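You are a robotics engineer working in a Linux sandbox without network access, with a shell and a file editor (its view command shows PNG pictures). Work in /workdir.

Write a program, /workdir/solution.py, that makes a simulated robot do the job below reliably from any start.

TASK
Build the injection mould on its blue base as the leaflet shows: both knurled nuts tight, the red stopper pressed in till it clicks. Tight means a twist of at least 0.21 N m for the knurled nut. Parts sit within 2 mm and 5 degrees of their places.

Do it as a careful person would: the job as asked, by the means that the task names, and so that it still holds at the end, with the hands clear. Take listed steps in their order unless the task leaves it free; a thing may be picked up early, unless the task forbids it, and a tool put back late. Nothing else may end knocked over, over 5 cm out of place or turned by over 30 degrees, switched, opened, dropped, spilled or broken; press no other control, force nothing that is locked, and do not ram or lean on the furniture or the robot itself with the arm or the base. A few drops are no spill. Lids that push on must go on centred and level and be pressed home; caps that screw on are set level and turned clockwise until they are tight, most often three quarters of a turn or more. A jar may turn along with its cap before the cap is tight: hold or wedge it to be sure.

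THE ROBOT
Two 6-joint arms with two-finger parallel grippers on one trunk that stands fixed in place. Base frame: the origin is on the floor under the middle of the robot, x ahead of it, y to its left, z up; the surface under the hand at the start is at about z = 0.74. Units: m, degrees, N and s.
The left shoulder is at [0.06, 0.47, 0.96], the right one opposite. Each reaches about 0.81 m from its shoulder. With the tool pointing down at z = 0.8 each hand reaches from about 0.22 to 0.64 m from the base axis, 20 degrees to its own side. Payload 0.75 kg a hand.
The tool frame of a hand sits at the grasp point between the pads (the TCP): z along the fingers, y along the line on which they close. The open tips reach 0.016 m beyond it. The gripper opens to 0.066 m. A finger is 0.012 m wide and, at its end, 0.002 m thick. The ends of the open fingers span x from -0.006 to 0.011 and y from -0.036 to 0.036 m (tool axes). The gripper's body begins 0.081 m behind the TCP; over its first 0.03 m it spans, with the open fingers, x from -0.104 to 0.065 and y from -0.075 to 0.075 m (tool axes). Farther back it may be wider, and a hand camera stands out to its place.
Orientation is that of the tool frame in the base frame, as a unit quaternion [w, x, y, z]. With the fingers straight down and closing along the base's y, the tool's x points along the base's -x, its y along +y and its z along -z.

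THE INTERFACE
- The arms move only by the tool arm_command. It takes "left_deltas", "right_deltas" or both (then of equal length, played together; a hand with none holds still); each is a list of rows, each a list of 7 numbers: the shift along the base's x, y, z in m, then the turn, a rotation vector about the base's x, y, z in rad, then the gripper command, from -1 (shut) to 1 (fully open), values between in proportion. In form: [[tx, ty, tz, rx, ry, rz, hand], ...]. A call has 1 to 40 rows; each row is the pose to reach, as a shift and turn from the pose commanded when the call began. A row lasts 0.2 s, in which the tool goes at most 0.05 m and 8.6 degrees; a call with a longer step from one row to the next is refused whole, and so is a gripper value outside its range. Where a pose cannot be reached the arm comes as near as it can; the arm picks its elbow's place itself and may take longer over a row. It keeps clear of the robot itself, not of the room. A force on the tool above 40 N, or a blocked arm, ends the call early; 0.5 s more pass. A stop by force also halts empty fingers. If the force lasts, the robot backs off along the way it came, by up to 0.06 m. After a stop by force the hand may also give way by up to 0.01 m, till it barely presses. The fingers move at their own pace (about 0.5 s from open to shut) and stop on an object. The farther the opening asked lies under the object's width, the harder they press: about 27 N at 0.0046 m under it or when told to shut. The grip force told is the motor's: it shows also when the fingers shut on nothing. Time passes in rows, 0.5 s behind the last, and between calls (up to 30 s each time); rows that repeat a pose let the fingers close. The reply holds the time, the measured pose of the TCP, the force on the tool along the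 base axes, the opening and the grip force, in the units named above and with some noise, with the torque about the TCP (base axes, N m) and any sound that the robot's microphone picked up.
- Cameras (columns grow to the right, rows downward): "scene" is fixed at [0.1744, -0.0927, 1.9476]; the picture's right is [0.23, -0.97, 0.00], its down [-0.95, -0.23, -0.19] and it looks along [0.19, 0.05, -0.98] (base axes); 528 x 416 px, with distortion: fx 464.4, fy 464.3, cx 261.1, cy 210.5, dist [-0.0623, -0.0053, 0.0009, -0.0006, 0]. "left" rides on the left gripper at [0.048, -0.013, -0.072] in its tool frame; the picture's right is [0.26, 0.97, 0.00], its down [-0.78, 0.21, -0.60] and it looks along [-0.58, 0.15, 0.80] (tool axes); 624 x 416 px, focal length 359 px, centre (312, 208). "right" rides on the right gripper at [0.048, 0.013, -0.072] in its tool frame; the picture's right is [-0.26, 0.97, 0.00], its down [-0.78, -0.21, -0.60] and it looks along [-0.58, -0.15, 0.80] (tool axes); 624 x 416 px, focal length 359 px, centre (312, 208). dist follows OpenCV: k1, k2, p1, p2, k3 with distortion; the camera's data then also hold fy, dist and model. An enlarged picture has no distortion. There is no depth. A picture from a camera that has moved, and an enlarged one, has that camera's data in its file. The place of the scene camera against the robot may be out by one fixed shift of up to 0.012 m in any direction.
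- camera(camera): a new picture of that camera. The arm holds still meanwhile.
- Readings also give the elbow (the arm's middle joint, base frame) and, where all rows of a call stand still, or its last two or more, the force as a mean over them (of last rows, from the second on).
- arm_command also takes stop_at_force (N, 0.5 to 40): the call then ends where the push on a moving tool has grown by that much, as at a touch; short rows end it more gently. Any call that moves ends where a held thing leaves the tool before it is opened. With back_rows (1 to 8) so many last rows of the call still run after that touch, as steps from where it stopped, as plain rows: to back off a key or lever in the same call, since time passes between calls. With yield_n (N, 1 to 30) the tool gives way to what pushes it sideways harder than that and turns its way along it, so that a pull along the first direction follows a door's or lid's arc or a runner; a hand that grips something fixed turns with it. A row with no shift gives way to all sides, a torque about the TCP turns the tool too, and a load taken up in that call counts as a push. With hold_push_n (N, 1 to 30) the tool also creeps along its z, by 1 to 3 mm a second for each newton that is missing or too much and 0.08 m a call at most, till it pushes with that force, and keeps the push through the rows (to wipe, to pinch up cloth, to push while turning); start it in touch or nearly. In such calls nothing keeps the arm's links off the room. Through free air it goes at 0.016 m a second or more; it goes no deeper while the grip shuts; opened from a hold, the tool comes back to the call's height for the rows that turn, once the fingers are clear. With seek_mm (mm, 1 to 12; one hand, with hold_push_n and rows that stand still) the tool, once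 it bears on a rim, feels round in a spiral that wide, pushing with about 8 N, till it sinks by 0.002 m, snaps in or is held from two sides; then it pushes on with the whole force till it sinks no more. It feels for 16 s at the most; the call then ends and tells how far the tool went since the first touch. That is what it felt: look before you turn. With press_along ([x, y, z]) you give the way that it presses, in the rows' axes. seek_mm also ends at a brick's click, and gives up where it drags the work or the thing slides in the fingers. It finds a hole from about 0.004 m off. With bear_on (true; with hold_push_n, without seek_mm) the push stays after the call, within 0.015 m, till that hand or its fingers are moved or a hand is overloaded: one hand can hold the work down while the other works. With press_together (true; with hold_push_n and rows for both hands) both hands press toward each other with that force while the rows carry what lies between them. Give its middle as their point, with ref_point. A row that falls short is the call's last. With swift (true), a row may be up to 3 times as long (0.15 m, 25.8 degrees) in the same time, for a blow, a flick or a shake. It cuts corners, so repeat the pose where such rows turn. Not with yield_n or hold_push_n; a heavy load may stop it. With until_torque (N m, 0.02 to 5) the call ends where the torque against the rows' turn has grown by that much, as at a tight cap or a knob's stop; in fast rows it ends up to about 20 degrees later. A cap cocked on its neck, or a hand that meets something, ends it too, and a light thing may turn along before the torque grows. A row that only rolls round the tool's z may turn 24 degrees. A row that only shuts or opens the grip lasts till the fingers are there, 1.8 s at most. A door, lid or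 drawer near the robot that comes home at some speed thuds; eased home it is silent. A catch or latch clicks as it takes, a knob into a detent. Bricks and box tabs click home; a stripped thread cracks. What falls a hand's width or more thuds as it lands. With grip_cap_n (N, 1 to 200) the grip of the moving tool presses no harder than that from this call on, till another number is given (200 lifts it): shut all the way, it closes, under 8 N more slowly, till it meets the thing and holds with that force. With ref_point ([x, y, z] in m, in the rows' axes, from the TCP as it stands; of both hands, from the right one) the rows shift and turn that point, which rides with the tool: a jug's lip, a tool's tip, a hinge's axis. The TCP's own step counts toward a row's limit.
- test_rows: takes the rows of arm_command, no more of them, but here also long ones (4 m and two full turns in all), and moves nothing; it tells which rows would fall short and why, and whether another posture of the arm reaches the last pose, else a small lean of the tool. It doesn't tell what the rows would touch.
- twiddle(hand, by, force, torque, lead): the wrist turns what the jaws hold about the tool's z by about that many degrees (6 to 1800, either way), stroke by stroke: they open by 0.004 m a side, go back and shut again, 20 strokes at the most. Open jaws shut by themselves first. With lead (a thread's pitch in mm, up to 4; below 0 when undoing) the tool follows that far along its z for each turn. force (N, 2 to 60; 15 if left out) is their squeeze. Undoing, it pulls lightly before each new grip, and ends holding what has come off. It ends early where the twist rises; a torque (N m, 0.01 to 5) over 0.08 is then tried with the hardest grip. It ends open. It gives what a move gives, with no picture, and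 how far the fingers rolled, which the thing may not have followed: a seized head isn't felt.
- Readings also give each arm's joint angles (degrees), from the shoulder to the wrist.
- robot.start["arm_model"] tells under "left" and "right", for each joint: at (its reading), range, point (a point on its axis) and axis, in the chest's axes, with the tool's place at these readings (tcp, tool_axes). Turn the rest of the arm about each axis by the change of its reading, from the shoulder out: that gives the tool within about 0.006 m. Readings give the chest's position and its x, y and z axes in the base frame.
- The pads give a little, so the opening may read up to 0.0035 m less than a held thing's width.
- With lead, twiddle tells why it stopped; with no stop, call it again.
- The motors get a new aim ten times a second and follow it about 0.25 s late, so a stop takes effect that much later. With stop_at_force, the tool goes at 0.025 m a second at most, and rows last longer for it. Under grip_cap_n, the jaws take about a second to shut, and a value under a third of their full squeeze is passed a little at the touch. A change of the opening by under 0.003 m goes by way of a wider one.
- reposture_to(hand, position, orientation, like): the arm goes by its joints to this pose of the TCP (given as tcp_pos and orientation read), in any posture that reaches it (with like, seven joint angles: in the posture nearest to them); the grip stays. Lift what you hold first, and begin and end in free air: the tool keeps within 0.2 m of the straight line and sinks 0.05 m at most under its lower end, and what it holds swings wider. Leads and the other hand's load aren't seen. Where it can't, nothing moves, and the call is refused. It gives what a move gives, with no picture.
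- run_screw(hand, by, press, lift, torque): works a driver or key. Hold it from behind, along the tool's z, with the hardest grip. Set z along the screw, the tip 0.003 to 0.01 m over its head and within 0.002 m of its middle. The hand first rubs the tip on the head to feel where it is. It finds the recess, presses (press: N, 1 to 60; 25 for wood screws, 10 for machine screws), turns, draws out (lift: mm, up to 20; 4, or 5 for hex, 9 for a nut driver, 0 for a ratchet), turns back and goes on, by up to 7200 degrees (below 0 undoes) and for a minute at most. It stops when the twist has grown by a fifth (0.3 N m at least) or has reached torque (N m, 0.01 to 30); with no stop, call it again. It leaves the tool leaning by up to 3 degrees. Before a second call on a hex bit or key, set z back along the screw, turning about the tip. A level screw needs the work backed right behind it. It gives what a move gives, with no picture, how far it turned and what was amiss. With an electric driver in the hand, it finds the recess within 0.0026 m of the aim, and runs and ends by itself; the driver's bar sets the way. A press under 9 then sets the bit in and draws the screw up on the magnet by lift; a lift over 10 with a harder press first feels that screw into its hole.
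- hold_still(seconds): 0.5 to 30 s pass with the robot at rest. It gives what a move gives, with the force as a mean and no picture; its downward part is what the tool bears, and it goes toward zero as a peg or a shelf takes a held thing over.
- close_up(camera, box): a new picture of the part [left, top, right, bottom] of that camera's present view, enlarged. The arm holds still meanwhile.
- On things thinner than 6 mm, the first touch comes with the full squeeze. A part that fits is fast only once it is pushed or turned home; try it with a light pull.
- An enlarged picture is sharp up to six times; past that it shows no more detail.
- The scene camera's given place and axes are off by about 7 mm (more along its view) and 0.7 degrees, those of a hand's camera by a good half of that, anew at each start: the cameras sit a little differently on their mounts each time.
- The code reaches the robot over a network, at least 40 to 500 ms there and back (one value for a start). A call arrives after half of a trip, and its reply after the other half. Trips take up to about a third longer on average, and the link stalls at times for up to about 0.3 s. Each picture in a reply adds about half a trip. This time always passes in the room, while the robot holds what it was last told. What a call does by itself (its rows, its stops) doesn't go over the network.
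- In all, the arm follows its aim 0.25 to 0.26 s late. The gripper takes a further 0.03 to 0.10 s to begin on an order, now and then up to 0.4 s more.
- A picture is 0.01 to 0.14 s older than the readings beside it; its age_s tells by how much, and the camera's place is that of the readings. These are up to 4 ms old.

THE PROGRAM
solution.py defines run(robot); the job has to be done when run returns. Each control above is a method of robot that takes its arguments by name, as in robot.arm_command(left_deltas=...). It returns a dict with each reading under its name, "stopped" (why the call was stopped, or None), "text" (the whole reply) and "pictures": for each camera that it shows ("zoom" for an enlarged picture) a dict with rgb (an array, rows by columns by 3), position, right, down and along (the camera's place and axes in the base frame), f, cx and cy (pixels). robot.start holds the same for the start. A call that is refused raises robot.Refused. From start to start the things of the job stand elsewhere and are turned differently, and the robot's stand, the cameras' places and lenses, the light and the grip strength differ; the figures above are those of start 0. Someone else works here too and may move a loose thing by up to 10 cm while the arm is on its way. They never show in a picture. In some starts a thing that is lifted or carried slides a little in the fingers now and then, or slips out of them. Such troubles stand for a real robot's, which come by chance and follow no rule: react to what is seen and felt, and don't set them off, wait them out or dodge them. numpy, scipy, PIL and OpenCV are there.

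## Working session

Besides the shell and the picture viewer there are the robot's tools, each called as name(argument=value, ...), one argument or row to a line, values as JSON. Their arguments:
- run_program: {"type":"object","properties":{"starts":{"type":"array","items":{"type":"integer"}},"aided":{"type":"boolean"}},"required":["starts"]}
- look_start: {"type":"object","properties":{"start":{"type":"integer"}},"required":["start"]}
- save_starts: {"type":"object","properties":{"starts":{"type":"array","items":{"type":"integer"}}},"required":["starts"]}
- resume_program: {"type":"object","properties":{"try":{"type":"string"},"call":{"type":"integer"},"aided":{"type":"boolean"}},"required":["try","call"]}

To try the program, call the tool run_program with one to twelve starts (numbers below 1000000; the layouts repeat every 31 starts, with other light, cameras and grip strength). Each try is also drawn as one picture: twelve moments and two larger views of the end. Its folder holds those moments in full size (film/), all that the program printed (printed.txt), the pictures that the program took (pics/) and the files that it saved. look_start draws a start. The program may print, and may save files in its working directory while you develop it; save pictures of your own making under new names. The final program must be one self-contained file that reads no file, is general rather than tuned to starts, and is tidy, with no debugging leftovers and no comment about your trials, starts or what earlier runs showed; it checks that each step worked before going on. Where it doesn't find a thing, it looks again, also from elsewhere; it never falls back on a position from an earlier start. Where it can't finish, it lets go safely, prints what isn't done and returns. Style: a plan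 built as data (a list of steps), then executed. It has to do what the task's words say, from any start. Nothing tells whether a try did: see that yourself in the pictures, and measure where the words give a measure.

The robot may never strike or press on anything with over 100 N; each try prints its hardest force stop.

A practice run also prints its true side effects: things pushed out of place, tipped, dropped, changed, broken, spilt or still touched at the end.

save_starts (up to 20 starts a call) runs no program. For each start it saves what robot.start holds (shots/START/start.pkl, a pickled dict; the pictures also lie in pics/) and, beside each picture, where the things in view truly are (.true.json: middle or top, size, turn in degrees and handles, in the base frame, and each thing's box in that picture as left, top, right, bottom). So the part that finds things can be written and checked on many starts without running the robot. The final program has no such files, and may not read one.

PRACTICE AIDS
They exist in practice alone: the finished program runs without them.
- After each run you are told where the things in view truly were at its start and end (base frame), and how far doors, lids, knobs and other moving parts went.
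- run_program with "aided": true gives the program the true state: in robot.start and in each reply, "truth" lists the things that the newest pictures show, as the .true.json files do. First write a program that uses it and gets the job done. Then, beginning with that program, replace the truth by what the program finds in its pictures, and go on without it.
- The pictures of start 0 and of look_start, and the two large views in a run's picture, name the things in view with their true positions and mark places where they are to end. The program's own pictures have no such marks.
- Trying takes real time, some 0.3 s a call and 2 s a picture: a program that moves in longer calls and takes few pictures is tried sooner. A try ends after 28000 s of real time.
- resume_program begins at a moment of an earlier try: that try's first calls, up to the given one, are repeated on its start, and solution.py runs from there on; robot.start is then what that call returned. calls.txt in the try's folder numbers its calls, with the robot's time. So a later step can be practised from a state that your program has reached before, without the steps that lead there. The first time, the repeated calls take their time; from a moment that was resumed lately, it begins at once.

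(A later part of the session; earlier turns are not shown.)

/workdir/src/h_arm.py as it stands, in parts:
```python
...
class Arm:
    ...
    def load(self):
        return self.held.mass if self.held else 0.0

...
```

```bash
cd /workdir && cat dev/rec.py dev/x5.py dev/mk.sh dev/n.sh dev/v.py dev/sub.py dev/tools.py dev/plantest.py; ls /tmp/src_old
```

```text
import pickle as _pickle, time as _time, traceback as _tb
class _Rec:
    def __init__(s,robot):
        s._r=robot;s.start=robot.start;s.Refused=robot.Refused;s.log=[('start',{},s._strip(robot.start))];s.t=0
    def _strip(s,r):
        r={k:v for k,v in r.items()}
        r['pictures']={c:{k:v for k,v in p.items() if k!='rgb'} for c,p in r.get('pictures',{}).items()};return r
    def __getattr__(s,n):
        def f(**kw):
            try: r=getattr(s._r,n)(**kw)
            except s._r.Refused as e:
                s.log.append((n,kw,str(e)));raise
            s.log.append((n,kw,s._strip(r)));s.t=r.get('time_s',s.t)
            if r.get('pictures'): _S['pics']+=1
            if r.get('truth'): _S['truth']=r['truth']
            return r
        return f
_S={'pics':0,'notes':[],'lines':[]}
def note(*a,**kw):
    txt=' '.join(np.array2string(x,precision=2,suppress_small=True,max_line_width=300) if isinstance(x,np.ndarray) else '%.2f'%x if isinstance(x,float) else str(x) for x in a)
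    r=_S.get('rec')
    _S['lines'].append('%6.1f c%d p%d %s'%(r.t,len(r.log)-1,_S['pics'],txt) if r else txt)
    if _S.get('echo'): print(_S['lines'][-1])
    if kw: _S['notes'].append((len(r.log)-1 if r else 0,_S['pics'],txt,kw))
_run=run
def run(robot):
    r=_S['rec']=_Rec(robot);t=_time.time();c=_time.process_time()
    try: _run(r)
    except Exception: print(_tb.format_exc()[-900:]);note(_tb.format_exc())
    finally:
        note('real %.0f s cpu %.0f s'%(_time.time()-t,_time.process_time()-c))
        _pickle.dump((r.log,_S['notes']),open('log.pkl','wb'));open('notes.txt','w').write('\n'.join(_S['lines'])+'\n')
def _dump(f):
    s=f.scene;P=lambda L:[(p.kind.name,p.frame) for p in L]
    return _pickle.dumps(dict(arms=[(a.linkage.errors,a.sight.mount,a.sight.backdrop[0],a.trim,a.opening,a.aim,a.q,a.width) for a in f.arms],bench=(s.bench.frame,s.bench.trays.hulls,s.bench.trays.rods,s.bench.pins),leaflet=s.fixtures[1][1],base=s.base,fitted=P(s.fitted),loose=P(s.loose)))


def _truth(f, kind):
    T=_S.get('truth') or []
    b=[t for t in T if t['name']=='mould base']
    for t in T:
        if b and t['name']==kind.name and norm(np.subtract(t['centre'],b[0]['centre'])[:2])<.1: note('  TRUE',t['name'],np.subtract(t['centre'],b[0]['centre'])[:2]/MM,(np.array(t['foot_top_z'])-.74)/MM,t['tilt'],t['yaw']-b[0]['yaw'])
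def _explore(f, arm, seat):
    kind=seat.kind
    if kind is NUT:
        arm.look()
        for k in range(4):
            z=arm.tool[2,3]
            arm.read(f.robot.twiddle(hand=arm.hand,by=720 if k else 360,lead=1.25,torque=0.3))
            note('TWIDDLE',(arm.tool[2,3]-z)/MM,arm.q/DEG,arm.reply['stopped'],arm.reply['text'][:300])
            arm.look()
            if arm.reply['stopped']: break
        arm.opening=arm.width
        arm.read(f.robot.arm_command(**{arm.hand+'_deltas':[[0,0,z,0,0,0,2*.04/OPEN-1] for z in (0,.005,.015,.025,.025)]}))
        arm.reposture(arm.q)
    if kind is STOPPER:
        for force in (5,10,15,20):
            arm.bear_down(force)
            note('PRESS',force,(arm.tool@f.grip)[2,3]/MM-740-10,arm.reply[arm.hand+'_ft_force'],arm.reply['text'][:200],[l for l in arm.reply['text'].split('\n') if 'click' in l])
            arm.look()
            if 'click' in arm.reply['text']: break
        arm.play(arm.lead([arm.q]*2))
def run(robot):
    f=Fitter(robot);f.take_stock()
    while not f.draw_base(): pass
    for k,seat in enumerate(SEATS):
        note('STEP',k,seat.kind.name,seat.x,state=_dump(f))
        for attempt in range(6):
            try:
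                if f.install(seat): break
            except Trouble as t:
                note('TROUBLE',str(t))
                if f.held: raise
        else: raise Trouble('gave up')
        _truth(f,seat.kind)
    note('STEP',20,state=_dump(f))
    f.park()
#!/bin/bash
# usage: dev/mk.sh [extra files]  -> solution.py with recorder
cd /workdir; cat src/*.py "$@" dev/rec.py > solution.py; python3 -c "import ast;ast.parse(open('solution.py').read())" && wc -l solution.py
#!/bin/bash
# n.sh RUN_START [grep -v pattern]
d=/workdir/runs/${1/_/_start}; cat $d/printed.txt | tail -5; grep -v -E "${2:-follow|found|calibration}" $d/notes.txt | tr -s ' ' | sed 's/\[ /[/g; s/ \]/]/g' | cut -c1-170
"""v.py RUN PIC[:zoom].. : noted pictures with their fitted outlines; zoom>0 crops about the last item"""
import sys;sys.path.insert(0,'dev')
from tools import *
load();K={k.name:k for k in KINDS}
ims=[]
for a in sys.argv[1:]:
    if '_' in a: log,notes=runlog(a.replace('_','_start'));P=[p for c,kw,r in log[1:] if not isinstance(r,str) for p in r['pictures'].values()];continue
    raw=a.endswith('r');a=a.rstrip('r');n,z=(a.split(':')+[0])[:2];n=int(n);z=float(z)
    N=[kw for c,p,t,kw in notes if p==n and 'view' in kw];v=View(rgb(P[n-1]),N[-1]['view'] if N else np.eye(4));sc=(z or 1)*624/v.size[0]
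    items=[(K[k].shape,f) for kw in N for k,f in kw['items']]
    im=draw(v,[],sc)
    for k,(sh,T) in enumerate([] if raw else items):
        for p in (Trace(v,sh,T,[i for j,i in enumerate(items) if j!=k and not(i[0] is sh and norm(i[1][:3,3]-T[:3,3])<.012)]).pixels+.5)*sc-.5: cv2.circle(im,(int(p[0]*16),int(p[1]*16)),10,[(255,0,255),(0,255,255),(255,255,0)][k%3],-1,cv2.LINE_AA,4)
    if z: im=cv2.getRectSubPix(im,(624,416),tuple((v.pixels(items[-1][1][:3,3]) if items else v.centre)*sc))
    im=cv2.resize(im,(624,416));cv2.putText(im,str(n),(3,18),0,.6,(255,255,0),2);ims.append(im)
show(ims,3 if len(ims)!=4 else 2,1 if len(ims)<5 else .85)
def sub(f,a,b):
    f=f if '/' in f else __import__('glob').glob('/workdir/src/'+f+'*')[0]
    s=open(f).read();assert s.count(a)==1,(f,a,s.count(a));open(f,'w').write(s.replace(a,b))
def between(f,a,b,new):
    f=f if '/' in f else __import__('glob').glob('/workdir/src/'+f+'*')[0]
    s=open(f).read();assert s.count(a)==1,(f,a,s.count(a));i=s.index(a);j=s.index(b,i+1) if b else len(s);open(f,'w').write(s[:i]+new+s[j:])
import glob,pickle,sys,json,time
def load(*names):
    g=sys.modules['__main__'].__dict__
    for f in sorted(glob.glob('/workdir/src/*.py')):
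        if not names or f.split('/')[-1][0] in names: exec(compile(open(f).read(),f,'exec'),g)
    return g
import numpy as np,cv2
np.set_printoptions(suppress=True,linewidth=200,precision=3)
def draw(view,items,scale=1,im=None):
    g=sys.modules['__main__'].__dict__
    if im is None: im=cv2.resize((255*(view.rgb/255.)**0.7).astype(np.uint8),None,fx=scale,fy=scale,interpolation=cv2.INTER_CUBIC)
    for k,(sh,T) in enumerate(items):
        t=g['Trace'](view,sh,T)
        for p in (t.pixels+0.5)*scale-0.5: cv2.circle(im,(int(p[0]*16),int(p[1]*16)),12,[(255,0,255),(0,255,255),(255,255,0)][k%3],-1,cv2.LINE_AA,4)
    return im
def show(ims,cols=3,scale=1,out='/tmp/m.png'):
    sys.path.insert(0,'/workdir');from mont import mont
    mont(ims,out,cols,scale)
def truth(s):
    return json.load(open(f'/workdir/shots/{s%31}/pics/000_scene.true.json'))['things']
def pic(run,n,dark=True):
    g=sys.modules['__main__'].__dict__
    f=glob.glob(f'/workdir/runs/{run}/pics/{n}*.png')[0]
    c=json.load(open(f[:-3]+'json'));c['rgb']=cv2.imread(f)[...,::-1];v=g['View'](c)
    if dark:
        m=(v.rgb.max(2)>42).astype(np.uint8);v.free=cv2.erode(m|cv2.morphologyEx(m,cv2.MORPH_CLOSE,np.ones((35,35),np.uint8)),np.ones((7,7),np.uint8))
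    return v
def measure(build,par,obs,sig=1.5,reaches=(12,8,6,4,3,3,2),pri=(20,20,20,8,8,8)):
    """obs: list of [view,frame]; returns refined params"""
    from scipy.spatial import cKDTree
    g=sys.modules['__main__'].__dict__
    names=list(par);x0=np.array([par[k] for k in names],float);x=x0.copy();n=len(x);P=g['stiffness'](*pri)
    for reach in reaches:
      for wd in (0.7,0.45):
        sh=build(**dict(zip(names,x)));shs=[build(**dict(zip(names,x+0.01*np.eye(n)[k]))) for k in range(n)]
        N=n+6*len(obs);H=np.zeros((N,N));b=np.zeros(N);H[:n,:n]=np.eye(n)/sig**2;b[:n]=(x0-x)/sig**2;sc=[]
        for i,(v,T) in enumerate(obs):
            t=g['Trace'](v,sh,T,getattr(v,'screens',()));t.search(reach);w,tr=t.misses(T,reach*wd);J=np.zeros((len(w),N));J[:,n+6*i:n+6*i+6]=t.slopes(T)
            eye=g['carry'](g['inv'](T),v.eye)
            for k,s2 in enumerate(shs):
                o=s2.outline(eye,v.focal*1e-3>2.8*np.linalg.norm(eye))[:,:3];d,j=cKDTree(o).query(t.local);ok=d<5e-5
                J[:,k]=ok*((v.pixels(g['carry'](T,o[j]))-t.pixels)*t.across).sum(1)/0.01
            W=J.T*tr*t.weight/(reach*wd*.8)**2;H+=W@J;b+=W@w;H[n+6*i:n+6*i+6,n+6*i:n+6*i+6]+=P;sc.append((t.misses(T,2)[1]*t.weight).sum()/t.weight.sum())
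        d=np.linalg.solve(H,b);x+=d[:n]
        for i,o in enumerate(obs): o[1]=g['nudge'](o[1],d[n+6*i:n+6*i+6])
    sd=np.sqrt(np.diag(np.linalg.inv(H)))[:n]
    print(' '.join(f'{k}={a:.2f}({s:.2f})' for k,a,s in zip(names,x,sd)),'score',np.round(np.mean(sc),3),len(sc))
    return build(**dict(zip(names,x)))
import os
if os.path.exists('/tmp/m.png'): os.remove('/tmp/m.png')
def runlog(d):
    """[(call, kwargs, reply)], notes; reply pictures carry 'file'"""
    if not d.startswith('/'): d='/workdir/runs/'+d
    log,notes=pickle.load(open(d+'/log.pkl','rb'))
    files=sorted([f for f in glob.glob(d+'/pics/*.png') if not f.split('/')[-1].startswith('000_')],key=lambda f:int(f.split('/')[-1].split('_')[0]));k=0
    for n,kw,r in log:
        if isinstance(r,str): continue
        for c,p in r['pictures'].items():
            if n=='start': p['file']=f'{d}/pics/000_{c}.png'
            else: p['file']=files[k] if k<len(files) else None;k+=1
    return log,notes
def rgb(p):
    return dict(p,rgb=cv2.imread(p['file'])[...,::-1])
def note(*a,**kw): print(*[np.round(x,2) if isinstance(x,(np.ndarray,float)) else x for x in a])
def survey(d,n=None):
    g=sys.modules['__main__'].__dict__
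    log,_=runlog(d);S=[g['Sight'](log[0][2],h) for h in('left','right')]
    return S,[[g['Shot'](rgb(r['pictures'][h]),s.linkage.read(log[i-1][2],h),log[i-1][2][h+'_grip_width']) for i,(c,kw,r) in enumerate(log) if c=='camera' and kw['camera']==h][:n] for s,h in zip(S,('left','right'))],log
def calibrated(s,run='010'):
    """bench, sights, views (frames refined on the trays), log; cached"""
    g=sys.modules['__main__'].__dict__
    S,shots,log=survey(f'{run}_start{s}');f=f'/workdir/runs/{run}_start{s}/cal.pkl'
    if not os.path.exists(f):
        b=g['calibrate'](S,shots);fr=[g['anchored'](v,b).frame for x,own in zip(S,shots) for v in map(x.view,own)]
        pickle.dump((b,[(x.linkage.errors,x.mount,x.backdrop) for x in S],fr),open(f,'wb'))
    b,c,fr=pickle.load(open(f,'rb'))
    for x,e in zip(S,c): x.linkage.errors,x.mount,x.backdrop=e
    V=[x.view(sh) for x,own in zip(S,shots) for sh in own]
    for v,F in zip(V,fr): v.frame=F
    return b,S,V,log
os.environ['OMP_NUM_THREADS']='1'
def truths(log,b=None,s=None):
    """all true things seen in a log; centres moved into the calibrated frame when b, s are given"""
    g=sys.modules['__main__'].__dict__;D=[]
    for n,kw,r in log:
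        if isinstance(r,str): continue
        for t in r.get('truth') or []:
            if not any(d['name']==t['name'] and np.linalg.norm(np.subtract(d['centre'],t['centre']))<.004 for d in D): D.append(dict(t))
    for t in truth(s) if s is not None else []:
        if not any(d['name']==t['name'] and np.linalg.norm(np.subtract(d['centre'],t['centre']))<.004 for d in D): D.append(dict(t))
    if b is not None:
        for t in D: t['c']=g['carry'](b.frame,np.array(t['centre'])-offset(s)*(1 if s%31 else .5)-[.485,-.025,.74])
    return D
def offset(s):
    p=[t['centre'] for t in truth(s) if t['name']=='ejector pin'];c=[t['centre'] for t in truth(s) if t['name']=='core plate'][0]
    y=max(q[1] for q in p)
    if len(p)==1 and y-c[1]<0.115: y+=0.06
    return np.array([p[0][0]-0.46,y-0.345,0])
def scene_of(s):
    g=sys.modules['__main__'].__dict__;run='010' if s<12 else '011'
    b,S,V,log=calibrated(s,run)
    class R: start=log[0][2]
    A=[g['Arm'](R,h) for h in('left','right')]
    for a,x in zip(A,S): a.sight,a.linkage=x,x.linkage;a.q=a.aim=a.angles(a.rest)
    sc=g['Scene'](b,g['find_leaflet'](V,b.frame));K={k.name:k for k in g['KINDS']}
    for n,f,m in pickle.load(open(f'/workdir/runs/{run}_start{s}/found.pkl','rb')):
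        if n=='mould base': sc.base=K[n].resting(g['rot']([0,0,g['heading'](f[:3,0])]),np.r_[f[:2,3],.74])
        else: sc.loose.append(g['Part'](K[n],f))
    sc.loose+=[g['Part'](g['PIN'],g['PIN'].resting(np.eye(3),p)) for p in b.pins]
    return A,sc
def plot(sets,title='',xl=None,yl=None,size=(400,300)):
    """sets: list of (x,y) arrays -> image"""
    im=np.full((size[1],size[0],3),255,np.uint8);A=np.hstack([np.array(s) for s in sets])
    xl=xl or (A[0].min(),A[0].max());yl=yl or (A[1].min(),A[1].max())
    P=lambda x,y:(int(30+(x-xl[0])/(xl[1]-xl[0])*(size[0]-40)),int(size[1]-15-(y-yl[0])/(yl[1]-yl[0])*(size[1]-30)))
    for x in np.linspace(*xl,5): cv2.line(im,P(x,yl[0]),P(x,yl[1]),(210,)*3);cv2.putText(im,'%.3g'%x,(P(x,0)[0]-14,size[1]-3),0,.35,(0,0,0))
    for y in np.linspace(*yl,5): cv2.line(im,P(xl[0],y),P(xl[1],y),(210,)*3);cv2.putText(im,'%.2g'%y,(0,P(0,y)[1]),0,.35,(0,0,0))
    for k,s in enumerate(sets):
        for x,y in zip(*s): cv2.circle(im,P(np.clip(x,*xl),np.clip(y,*yl)),2,[(220,0,0),(0,150,0),(0,0,230),(230,150,0),(0,0,0),(200,0,200)][k%6],-1)
    cv2.putText(im,title,(40,11),0,.42,(0,0,0));return im
def noted(run,word=''):
    """(text, view, items) of noted pictures; view.screens = the held part"""
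    g=sys.modules['__main__'].__dict__;K={k.name:k for k in g['KINDS']}
    log,notes=runlog(run);st=pickle.loads([kw['state'] for c,p,t,kw in notes if 'state' in kw][0])
    P=[];last=log[0][2]
    for c,kw,r in log[1:]:
        if isinstance(r,str): continue
        if 'time_s' in r: last=r
        for p in r['pictures'].values(): P.append((p,kw['camera'],last[kw['camera']+'_grip_width'],last[kw['camera']+'_grasp_force']))
    out=[];held=None
    for c,p,t,kw in notes:
        if 'view' not in kw: continue
        if t.split()[0]=='grip': held=(K[kw['items'][0][0]].shape,g['inv'](kw['view'])@kw['items'][0][1])
        if t.strip().startswith(word):
            pic,h,w,gf=P[p-1];a=st['arms'][h=='right'];tr=g['Shape']();tr.hulls,tr.rods=st['bench'][1:3]
            v=g['View'](rgb(pic),kw['view'],g['finger_solids'](w),a[1],(a[2],tr));v.no=p;v.run=run
            v.screens=[(held[0],kw['view']@held[1])] if gf>5 and held and t.split()[0]!='grip' else []
            out.append((t.strip(),v,kw['items']))
    return out
import sys;sys.path.insert(0,'dev')
from tools import *
load();V=len(sys.argv)==2
if not V: note=lambda *a,**k:0
for s in map(int,sys.argv[1:]):
    A,sc=scene_of(s);t0=time.time();site=sc.best_site(A);out=[]
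    for p in sc.in_lane(site):
        R=sc.relief([p]);st=[Station(p.frame[None],.03,0)]+free_stations(p.kind,sc.bench.frame,sc.relief([p],[sc.lane(site)]))
        m=route(A,p.kind,st,range(1,len(st)),R);out.append('c'+p.kind.name[:2]+(' FAIL' if m is None else ''))
        if m: p.frame=st[m.target].frames[0]
    print(s,'base',sc.base[:2,3],'%.1f'%sc.site_cost(A,sc.base),'->',site[:2,3],'%d %.1f'%(heading(site[:3,0])/DEG,sc.site_cost(A,site)),end=' ');sc.base=site
    for seat in SEATS:
        p=[p for p in sc.loose if p.kind is seat.kind][0];R=sc.relief([p]);n=0
        while 1:
            st=[Station(p.frame[None],.03,0)]+seat.stations(sc.base);G=range(1,len(st))
            m=route(A,p.kind,st,G,R)
            if m is None:
                st+=free_stations(p.kind,sc.bench.frame,R);m=route(A,p.kind,st,G,R)
            n+=1
            if m is None or m.target in G or n>4: break
            p.frame=st[m.target].frames[0]
        if m and m.target>1: out.append('%s+%d'%(p.kind.name[:3],m.target*3-3))
        if n>1 or m is None: out.append('%s%d %s'%(p.kind.name,seat.x,n if m else 'FAIL'))
        sc.loose.remove(p);sc.fitted.append(Part(p.kind,seat.frame))
    print('%.0fs'%(time.time()-t0),' | '.join(out),flush=True)
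a_geom.py
b_shape.py
c_view.py
d_kin.py
e_bench.py
e_parts.py
f_calib.py
g_find.py
h_arm.py
i_plan.py
j_scene.py
k_steps.py
l_hand.py
```

```bash
cd /workdir && cat /tmp/src_old/l_hand.py | sed -n 1,400p | grep -n "def " ; sed -n '/def install/,$p' /tmp/src_old/l_hand.py | head -150; dev/n.sh 015_22 | tail -120
```

```text
15:    def __init__(self, robot):
20:    def survey(self, arm, aside=0.0):
29:    def take_stock(self):
46:    def travel(self, arm, goal):
52:    def park(self, but=None):
58:    def foreseen(self, arm, q):
62:    def vantage(self, arm, over, point):
79:    def close_view(self, arm, points, border=0.012):
90:    def confirm(self, arm, part):
107:    def pick(self, part, move):
133:    def check_grip(self, arm):
141:    def release(self, arm):
146:    def put_down(self, move, frame):
159:    def sight_mould(self, arm, mates=None):
170:    def insert(self, move, seat, short):
178:        def at(height):
181:        def off():
205:    def install(self, seat):
235:    def clear_away(self, part, zone):
244:    def draw_base(self):
285:def level(frame, floor=TABLE):
289:def between_pads(kind, frame):
299:def pillar_hold(arm, base, site, relief, girth):
    def install(self, seat):
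        scene, kind = self.scene, seat.kind
        part = min((part for part in scene.loose if part.kind is kind), key=lambda part: norm(gap(part.frame, scene.base)[:3]))
        relief = scene.relief([part])
        stations = [Station(part.frame[None], 0.03, 0)] + seat.stations(level(scene.base))
        goals = range(1, len(stations))
        move = route(self.arms, kind, stations, goals, relief)
        if move is None:
            stations += free_stations(kind, scene.bench.frame, relief)
            move = route(self.arms, kind, stations, goals, relief)
        if move is None:
            raise Trouble(f"the {kind.name} cannot be reached")
        self.pick(part, move)
        if move.target not in goals:
            self.put_down(move, stations[move.target].frames[0])
            return False
        arm = move.arm
        self.insert(move, seat, stations[move.target].frames[0][2, 3] - stations[1].frames[0][2, 3])
        _explore(self, arm, seat)
        self.release(arm)
        arm.glide(shift(0.035 * Z) @ arm.tool)
        scene.loose.remove(part)
        part.frame = kind.like(seat.frame, inv(scene.base) @ part.frame)
        scene.fitted.append(part)
        view = self.sight_mould(arm)
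        found = locate(kind.shape, scene.base @ part.frame, view, stiffness(1, 1, 4, 3, 3, 2), 0.004, [(scene.mould([part]), scene.base)])
        note("  seated", kind.name, found.score, gap(inv(scene.base) @ found.frame, part.frame) / np.repeat([MM, DEG], 3), view=view.frame, items=[(kind.name, found.frame)])
        part.frame = nudge(part.frame, gap(inv(scene.base) @ found.frame, part.frame) * [1, 1, 0, 0, 0, not kind.round])
        return True

    def clear_away(self, part, zone):
        scene = self.scene
        stations = [Station(part.frame[None], 0.03, 0)] + free_stations(part.kind, scene.bench.frame, scene.relief([part], [zone]))
        move = route(self.arms, part.kind, stations, range(1, len(stations)), scene.relief([part]))
        if move:
            self.pick(part, move)
            self.put_down(move, stations[move.target].frames[0])
        return move is not None

    def draw_base(self):
        scene = self.scene
        site = scene.best_site(self.arms)
        note("site", site[:3, 3] / MM, "from", scene.base[:3, 3] / MM)
        if site is scene.base:
            return True
        if any(self.clear_away(part, scene.lane(site)) for part in scene.in_lane(site)):
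            return False
        self.park()
        girth, holds = 0.018, {}
        for arm in self.arms:
            hold = pillar_hold(arm, scene.base, site, scene.relief(), girth)
            arm.opening = girth + PLAY
            self.travel(arm, shift(0.03 * Z - 0.03 * (scene.base @ hold)[:3, 2]) @ scene.base @ hold)
            self.sight_mould(arm)
            arm.glide(scene.base @ hold)
            arm.set_jaws(0)
            note("  pillar", arm.width / MM)
            holds[arm] = inv(level(scene.base)) @ arm.tool
        way, start = gap(site, level(scene.base)), level(scene.base)
        count = int(norm(way[:3]) / 0.012) + 4
        shares = (1 - np.cos(np.pi * np.arange(1, count + 1) / count)) / 2
        drive({arm: arm.lead([arm.angles(nudge(start, share * way) @ hold) for share in shares]) for arm, hold in holds.items()})
        for _ in range(4):
            lags = {arm: gap(site @ hold, arm.tool)[:3] * [1, 1, 0] for arm, hold in holds.items()}
            note("  lags", *[lag / MM for lag in lags.values()], *[arm.reply[arm.hand + "_ft_force"] for arm in holds])
            if max(map(norm, lags.values())) < 0.004:
                break
            drive({arm: [arm.linkage.angles(shift(share * lag) @ arm.linkage.tool(arm.aim)) for share in (0.3, 0.6, 0.9, 0.9)] for arm, lag in lags.items()})
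        drive({arm: arm.lead([arm.q] * 2) for arm in holds})
        scene.base = site
        for arm in self.arms:
            arm.set_jaws(girth + PLAY)
            arm.glide(shift(0.03 * Z - 0.03 * arm.tool[:3, 2]) @ arm.tool)
        self.sight_mould(arm)
        return True


TIP = np.array([2.5, 0, 16]) * MM


def level(frame, floor=TABLE):
    return pose(rot(Z * heading(frame[:3, 0])), frame[:3, 3] if floor is None else np.r_[frame[:2, 3], floor - BASE.points[:, 2].min()])


def between_pads(kind, frame):
    """A part's pose in the tool's frame once the closing fingers have centred it and set it square."""
    if kind.round:
        turn = swing(frame[:3, 2], frame[:3, 2] * [1, 0, 1])
    else:
        across = frame[:3, np.abs(frame[1, :3]).argmax()]
        turn = swing(across, Y * across[1])
    return pose(rot(turn) @ frame[:3, :3], frame[:3, 3] * [1, 0, 1])


def pillar_hold(arm, base, site, relief, girth):
    """The tool's pose against the base for drawing it by the pillar on the arm's own side."""
    outward = np.sign(-arm.linkage.side * base[1, 0])
    holds = np.array([shift((0.058 * outward, 0, 0)) @ pose(rot(Z * (heading(-outward * X) + yaw * DEG))) @ grasp(z * Z, lean * DEG, 8 * MM)
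                      for yaw in range(-50, 51, 10) for lean in range(25, 61, 5) for z in (-0.01, 0.005, 0.02)])
    costs = tool_costs(arm, base @ holds, np.full(len(holds), girth), 0.03, relief) + tool_costs(arm, site @ holds, girth, 0.03) + 20 * holds[:, 2, 3]
    note("  hold", costs.min(), holds[costs.argmin()][:3, 2:].T.ravel())
    return holds[costs.argmin()]
 417.9 c189 p52 seated return spring 0.66 [0.05 -0.08 -1.34 1.43 -1.61 0.]
 417.9 c189 p52 TRUE return spring [0. -33.] [37. 60.] 0 -83.00
 417.9 c189 p52 STEP 7 return spring 34
 417.9 c189 p52 route return spring [0, 1] 4.97 left lean 15 14 slack 25 42 roll -155 25 tip [-1.04 0. -1.06] checked 4 4
 429.8 c192 p53 confirm return spring 0.63 [-0.17 0.26 -0.07 0.14 0.18 -0.02]
 435.5 c195 p53 gripped return spring 12.90 of 13.60 27.10
 435.5 c195 p53 vantage 0.11 0.11 [0. 0. 0.]
 447.3 c198 p54 grip return spring 0.57 [0.98 0.1 -0.58 -0.11 0.97 -0.03]
 447.3 c199 p55 mould 0.65 252.72 [0.82 -1.35 -1.2 0.22 -0.26 -0.62]
 450.3 c200 p55 before gate 59 [-0.27 0.3 61.51 0.07 0.2 -0.16]
 452.8 c201 p55 after gate 59 [0.05 -0.28 53.8 -0.29 0.04 -0.1]
 455.0 c202 p55 down [0.39 -0.38 37.41 -0.34 0.04 -0.17]
 459.3 c205 p56 mould 0.63 354.39 [-0.21 0.23 -1.38 0.21 -0.24 -0.04]
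 459.3 c205 p56 seated return spring 0.64 [-0.63 0.38 0.1 0.76 -1.4 -0.]
 459.3 c205 p56 TRUE return spring [-2. 33.] [37. 60.] 0 -40.00
 459.3 c205 p56 TRUE return spring [0. -33.] [37. 60.] 0 -83.00
 459.3 c205 p56 STEP 8 core plate 0
 459.3 c205 p56 route core plate [0, 1] 4.29 left lean 10 9 slack 23 89 roll 68 33 tip [0.69 0. -3.94] checked 2 5
 464.8 c207 p57 confirm core plate 0.78 [0.28 -0.19 -0.64 0.15 -0.04 0.19]
 472.3 c211 p57 gripped core plate 55.90 of 56.00 27.10
 472.3 c211 p57 vantage 5.67 0.97 [53.03 53.03 0.]
 476.5 c213 p58 grip core plate 0.72 [-0.26 0.01 0.29 -0.36 0.17 0.26]
 476.5 c214 p59 mould 0.63 50.95 [0.56 0.76 0.67 0.05 0.21 -0.04]
 482.2 c216 p59 before gate 126 [0.27 0.72 131.11 -0.07 0.02 -0.11]
 484.8 c217 p59 after gate 126 [0.6 0.19 119.25 -0.19 -0.04 -0.09]
 486.5 c218 p59 before gate 107 [0.41 0.36 112.31 -0.27 -0.02 0.12]
 489.1 c219 p59 after gate 107 [-0.43 -0.33 101.13 -0.39 0.28 0.3]
 490.7 c220 p59 before gate 87 [-0.07 -0.89 94.14 -0.19 0.27 0.22]
 493.3 c221 p59 after gate 87 [-0.62 -0.44 82.43 -0.17 -0.01 -0.11]
 495.5 c222 p59 down [-0.18 -0.59 59.41 -0.01 0.06 -0.12]
 499.8 c225 p60 mould 0.61 194.16 [-0.77 0.01 -0.4 -0.07 0.06 0.2]
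 499.8 c225 p60 seated core plate 0.68 [-0.24 -0.08 -0.45 -0.05 0.11 -0.31]
 499.8 c225 p60 TRUE core plate [0. 0.] [61. 77.] 0 0.00
 499.8 c225 p60 STEP 9 core insert -17
 499.8 c225 p60 route core insert [0, 1] 3.76 left lean 5 4 slack 64 59 roll 6 -2 tip [0.31 0. 0.81] checked 2 2
 505.3 c227 p61 confirm core insert 0.64 [0.3 -0. -0.03 -0.24 0.31 0.02]
 510.8 c230 p61 gripped core insert 20.80 of 22.00 27.20
 510.8 c230 p61 vantage 0.27 0.21 [-17.68 17.68 0.]
 515.8 c232 p62 grip core insert 0.76 [0.05 -0.03 -0.22 0.54 -0.04 -0.04]
 515.8 c233 p63 mould 0.59 180.88 [0.46 -0.46 -1.55 0.16 0.11 -0.13]
 520.6 c235 p63 before gate 87 [0.89 -0.47 94.43 -0.17 -0.11 -0.17]
 523.3 c236 p63 after gate 87 [0.79 -0.29 80.49 0.04 0.05 0.11]
 523.3 c236 p63 before gate 77 [0.79 -0.29 80.49 0.04 0.05 0.11]
 525.7 c237 p63 after gate 77 [0.83 -0.99 77. -0.17 0.05 0.16]
 527.6 c238 p63 before gate 77 [-0.48 -0.41 79.76 -0.06 0.34 0.11]
 530.0 c239 p63 after gate 77 [0.32 -0.21 70.13 -0.11 0.38 0.21]
 531.7 c240 p63 down [0.45 -0.37 69.84 -0.03 0.11 0.03]
 535.5 c243 p64 mould 0.62 210.44 [-0.21 0.21 -0.22 0.3 0.16 0.48]
 535.5 c243 p64 seated core insert 0.81 [-0.31 -0.2 -0.44 -0.27 0.1 0.]
 535.5 c243 p64 TRUE core insert [0. -17.] [69. 87.] 0 41.00
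 535.5 c243 p64 STEP 10 core insert 17
 535.5 c243 p64 route core insert [0, 1] 3.45 left lean 0 0 slack 262 70 roll -7 0 tip [0. 0. 0.8] checked 2 2
 541.2 c245 p65 confirm core insert 0.61 [3.03 0.27 0.09 -0.07 -0.34 0.01]
 546.7 c248 p65 gripped core insert 20.50 of 22.00 27.70
 546.7 c248 p65 vantage 0.22 0.20 [-25. 0. 0.]
 553.0 c250 p66 grip core insert 0.77 [-0.36 -0.02 -0.32 0.04 -0.35 0.]
 553.0 c251 p67 mould 0.65 216.01 [0.23 -0.57 -0.45 0.09 -0.08 -0.27]
 559.0 c253 p67 before gate 87 [0.66 0.66 93. 0.02 0.07 0.02]
 561.7 c254 p67 after gate 87 [0.56 0.64 79.88 0.06 0.1 0.02]
 561.7 c254 p67 before gate 77 [0.56 0.64 79.88 0.06 0.1 0.02]
 564.1 c255 p67 after gate 77 [0.45 0.64 68.99 0.05 0.09 0.02]
 565.7 c256 p67 down [0.37 0.71 68.56 0.09 0.12 0.01]
 569.6 c259 p68 mould 0.56 142.95 [-0.24 0.42 -1.08 0.19 0.13 -0.09]
 569.6 c259 p68 seated core insert 0.76 [0.21 -0.34 0.07 0.5 0.3 -0.]
 569.6 c259 p68 TRUE core insert [0. 17.] [69. 87.] 0 37.00
 569.6 c259 p68 TRUE core insert [0. -17.] [69. 87.] 0 41.00
 569.6 c259 p68 STEP 11 cavity plate 0
 569.6 c259 p68 route cavity plate [0, 1] 3.75 right lean 0 0 slack 251 44 roll 58 -27 tip [0. 0. -2.] checked 2 2
 579.7 c262 p69 confirm cavity plate 0.75 [-0.3 -0.99 -1.56 0.27 0.12 -0.11]
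 585.6 c265 p69 gripped cavity plate 55.90 of 56.00 26.30
 585.6 c265 p69 vantage 5.68 0.72 [53.03 -53.03 0.]
 592.0 c267 p70 grip cavity plate 0.74 [0.28 0.12 6.53 -0.2 0.43 0.11]
 592.0 c268 p71 mould 0.67 60.62 [0.06 -0.24 -0.6 0.01 -0.17 0.03]
 597.7 c270 p71 before gate 126 [0.52 0.67 131.74 0.19 0.18 -0.02]
 600.4 c271 p71 after gate 126 [-0.16 -0.47 118.3 0.08 0.25 -0.01]
 602.4 c272 p71 before gate 87 [-0.25 -0.19 91.79 0.21 0.28 -0.07]
 605.0 c273 p71 after gate 87 [-0.68 -0.41 82. 0.28 0.34 -0.05]
 606.8 c274 p71 down [0.89 1.58 81.22 0.76 -0.05 -0.01]
 610.2 c277 p72 mould 0.70 118.75 [0.28 1.65 -1.02 -0.18 0.53 0.08]
 610.2 c277 p72 seated cavity plate 0.78 [0.13 -0.09 -0.2 -0.7 -0.09 -0.06]
 610.2 c277 p72 TRUE cavity plate [0. 2.] [77. 97.] 0 0.00
 610.2 c277 p72 STEP 12 guide bush -58
 610.2 c277 p72 route guide bush [0, 1] 3.83 right lean 0 0 slack 241 87 roll 3 -1 tip [0. 0. 5.] checked 3 3
 616.2 c279 p73 confirm guide bush 0.64 [-1.2 -0.94 0.73 -0.18 -0.17 -0.06]
 621.6 c282 p73 gripped guide bush 16.90 of 17.60 26.60
 621.6 c282 p73 vantage 0.28 0.28 [0. 0. 0.]
 626.5 c284 p74 grip guide bush 0.58 [0.21 0.35 0.04 0.39 -0.27 0.]
 626.5 c285 p75 mould 0.61 181.99 [-0.23 -0.07 0.11 -0.54 -0.25 0.12]
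 629.4 c286 p75 before gate 126 [-0.93 -0.47 128.35 -0.15 0.44 -0.4]
 631.8 c287 p75 after gate 126 [-0.11 0.13 118.52 -0.14 0.41 -0.08]
 633.5 c288 p75 before gate 107 [0.23 0.28 114.09 0.1 0.27 -0.16]
 636.1 c289 p75 after gate 107 [0.96 0.13 103.77 0.1 0.12 -0.15]
 636.1 c289 p75 before gate 97 [0.96 0.13 103.77 0.1 0.12 -0.15]
 638.7 c290 p75 after gate 97 [0.87 -0.13 96.12 0.03 0.14 -0.14]
 640.5 c291 p75 before gate 97 [0.77 0.33 101.76 0.1 0.02 0.04]
 643.1 c292 p75 after gate 97 [0.82 -0.1 96.03 -0.02 0.09 -0.03]
 644.9 c293 p75 before gate 97 [0.36 0.32 101.03 -0.21 0.39 -0.05]
 647.4 c294 p75 after gate 97 [0.89 -0.01 96.05 -0.09 0.17 -0.04]
 649.2 c295 p75 before gate 97 [0.47 -0.23 99.95 -0.22 0.35 -0.06]
 651.6 c296 p75 after gate 97 [1.08 0.09 95.97 0.2 0.16 -0.13]
 653.5 c297 p75 before gate 97 [0.76 0.3 100.79 -0.23 0.14 0.11]
 656.0 c298 p75 after gate 97 [1.2 0.09 95.95 -0.02 -0.09 0.08]
 657.8 c299 p75 before gate 97 [0.75 0.39 102.05 -0.33 0.22 0.11]
 660.4 c300 p75 after gate 97 [1.03 0.03 95.93 -0.1 0.03 0.06]
 662.2 c301 p75 TROUBLE the guide bush does not go in
 662.2 c301 p75 Traceback (most recent call last):
 File "solution.py", line 1726, in run
 try: _run(r)
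 ~~~~^^^
 File "solution.py", line 1689, in run
 if f.install(seat): break
 ~~~~~~~~~^^^^^^
 File "solution.py", line 1570, in install
 self.insert(move, seat, stations[move.target].frames[0][2, 3] - stations[1].frames[0][2, 3])
 ~~~~~~~~~~~^^^^^^^^^^^^^^^^^^^^^^^^^^^^^^^^^^^^^^^^^^^^^^^^^^^^^^^^^^^^^^^^^^^^^^^^^^^^^^^^^
 File "solution.py", line 1546, in insert
 raise Trouble(f"the {kind.name} does not go in")
<run_path>.Trouble: the guide bush does not go in

 662.2 c301 p75 real 1316 s cpu 34 s
```

```bash
cd /workdir && sed -n 159,204p /tmp/src_old/l_hand.py; cat runs/015_start22/calls.txt | tail -5; ls runs/015_start22 runs/015_start22/film; python3 - <<'E'
import json
for t in json.load(open('/workdir/shots/0/pics/000_scene.true.json'))['things']: print(t)
E
```

```text
    def sight_mould(self, arm, mates=None):
        """Sets the mould's pose right by a new picture, and that of the parts of one kind in it."""
        scene, view = self.scene, arm.look()
        screens = [(self.held.kind.shape, arm.tool @ self.grip)] if self.held else []
        found = locate(scene.mould(), level(scene.base), view, MOULD_PRIOR, 0.008, screens)
        note("  mould", found.score, found.support, gap(found.frame, level(scene.base)) / np.repeat([MM, DEG], 3), view=view.frame, items=[("mould base", found.frame)] + [(p.kind.name, found.frame @ p.frame) for p in scene.fitted])
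        if found.score < 0.3:
            raise Trouble("the mould is not where it was")
        scene.base = found.frame
        return view

    def insert(self, move, seat, short):
        arm, kind, scene = move.arm, seat.kind, self.scene
        over = shift(Z * ((seat.gates[0] + 22 - seat.z) * MM - short)) @ move.place
        self.travel(arm, self.vantage(arm, over, scene.target(seat)[:3, 3]))
        self.check_grip(arm)
        self.sight_mould(arm)
        goal = kind.like(scene.target(seat), move.place @ self.grip) @ inv(self.grip)

        def at(height):
            return shift(Z * (height - seat.z) * MM) @ goal

        def off():
            return gap(arm.tool @ self.grip, goal @ self.grip) / np.repeat([MM, DEG], 3) + [0, 0, seat.z, 0, 0, 0]

        if norm(off()[:2]) > 8:
            self.travel(arm, at(off()[2]))
        floor = seat.z + short / MM - 3 * (short == 0)
        for gate in seat.gates:
            if off()[2] > gate + 8:
                arm.glide(at(gate + 5), 0.4, free=gate == seat.gates[0])
            for attempt in range(6):
                note("   before gate", gate, off())
                arm.glide(at(max(gate - 7, floor)), 0.08, free=False)
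                note("   after gate", gate, off())
                if off()[2] < gate - 2 or kind in (NUT, STOPPER) and attempt == 2:
                    break
                arm.glide(at(gate + 7), 0.2, free=False)
            else:
                raise Trouble(f"the {kind.name} does not go in")
        if kind is NUT:
            return
        if seat.gates[-1] - 7 > floor:
            arm.glide(at(floor), 0.25, free=False)
        note("   down", off())

297 653.5 s arm_command
298 656.0 s arm_command
299 657.8 s arm_command
300 660.4 s arm_command
301 662.2 s arm_command
runs/015_start22:
calls.txt
film
film.png
log.pkl
notes.txt
pics
printed.txt
solution.py

runs/015_start22/film:
00_0s.png
01_23s.png
02_50s.png
03_103s.png
04_135s.png
05_171s.png
06_219s.png
07_279s.png
08_346s.png
09_453s.png
10_562s.png
11_662s.png
{'name': 'mould base', 'centre': [0.519, -0.026, 0.803], 'size': [0.18, 0.1, 0.126], 'yaw': -92.0, 'tilt': 0, 'foot_top_z': [0.74, 0.866], 'box': [221, 147, 296, 200]}
{'name': 'ejector plate', 'centre': [0.383, 0.091, 0.751], 'size': [0.086, 0.05, 0.01], 'yaw': 140.0, 'tilt': 8, 'foot_top_z': [0.74, 0.763], 'box': [184, 200, 213, 228]}
{'name': 'retainer plate', 'centre': [0.38, 0.319, 0.752], 'size': [0.086, 0.05, 0.009], 'yaw': -90.0, 'tilt': 0, 'foot_top_z': [0.748, 0.757], 'box': [101, 181, 138, 200]}
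{'name': 'core plate', 'centre': [0.59, 0.198, 0.756], 'size': [0.142, 0.056, 0.016], 'yaw': -90.0, 'tilt': 0, 'foot_top_z': [0.748, 0.764], 'box': [156, 113, 212, 142]}
{'name': 'cavity plate', 'centre': [0.359, -0.31, 0.758], 'size': [0.142, 0.056, 0.02], 'yaw': 9.0, 'tilt': 0, 'foot_top_z': [0.748, 0.768], 'box': [339, 250, 357, 285]}
{'name': 'top plate', 'centre': [0.591, -0.488, 0.746], 'size': [0.142, 0.056, 0.012], 'yaw': -178.0, 'tilt': 0, 'foot_top_z': [0.74, 0.752], 'box': [417, 161, 446, 216]}
{'name': 'spacer block', 'centre': [0.484, 0.119, 0.769], 'size': [0.026, 0.056, 0.043], 'yaw': -163.0, 'tilt': 0, 'foot_top_z': [0.748, 0.791], 'box': [202, 164, 213, 179]}
{'name': 'ejector pin', 'centre': [0.455, 0.343, 0.779], 'size': [0.012, 0.012, 0.063], 'yaw': -90.0, 'tilt': 0, 'foot_top_z': [0.748, 0.811], 'box': [112, 157, 121, 166]}
{'name': 'return spring', 'centre': [0.531, 0.155, 0.759], 'size': [0.014, 0.014, 0.023], 'yaw': -46.0, 'tilt': 0, 'foot_top_z': [0.748, 0.771]}
{'name': 'core insert', 'centre': [0.486, 0.451, 0.749], 'size': [0.022, 0.021, 0.018], 'yaw': -25.0, 'tilt': 0, 'foot_top_z': [0.74, 0.758], 'box': [81, 141, 91, 151]}
{'name': 'guide bush', 'centre': [0.487, -0.466, 0.749], 'size': [0.018, 0.017, 0.031], 'yaw': 179.0, 'tilt': 90, 'foot_top_z': [0.74, 0.757], 'box': [411, 218, 425, 228]}
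{'name': 'spacer block', 'centre': [0.377, 0.461, 0.761], 'size': [0.026, 0.056, 0.043], 'yaw': 106.0, 'tilt': 0, 'foot_top_z': [0.74, 0.783], 'box': [59, 169, 76, 194]}
{'name': 'ejector pin', 'centre': [0.455, 0.283, 0.779], 'size': [0.012, 0.012, 0.063], 'yaw': -90.0, 'tilt': 0, 'foot_top_z': [0.748, 0.811], 'box': [134, 162, 143, 171]}
{'name': 'return spring', 'centre': [0.46, 0.405, 0.751], 'size': [0.014, 0.014, 0.023], 'yaw': -112.0, 'tilt': 0, 'foot_top_z': [0.74, 0.763], 'box': [95, 155, 102, 162]}
{'name': 'core insert', 'centre': [0.681, 0.418, 0.749], 'size': [0.022, 0.021, 0.018], 'yaw': -166.0, 'tilt': 0, 'foot_top_z': [0.74, 0.758], 'box': [114, 79, 123, 90]}
{'name': 'guide bush', 'centre': [0.664, -0.191, 0.755], 'size': [0.018, 0.017, 0.031], 'yaw': 69.0, 'tilt': 0, 'foot_top_z': [0.74, 0.771], 'box': [326, 131, 334, 141]}
```

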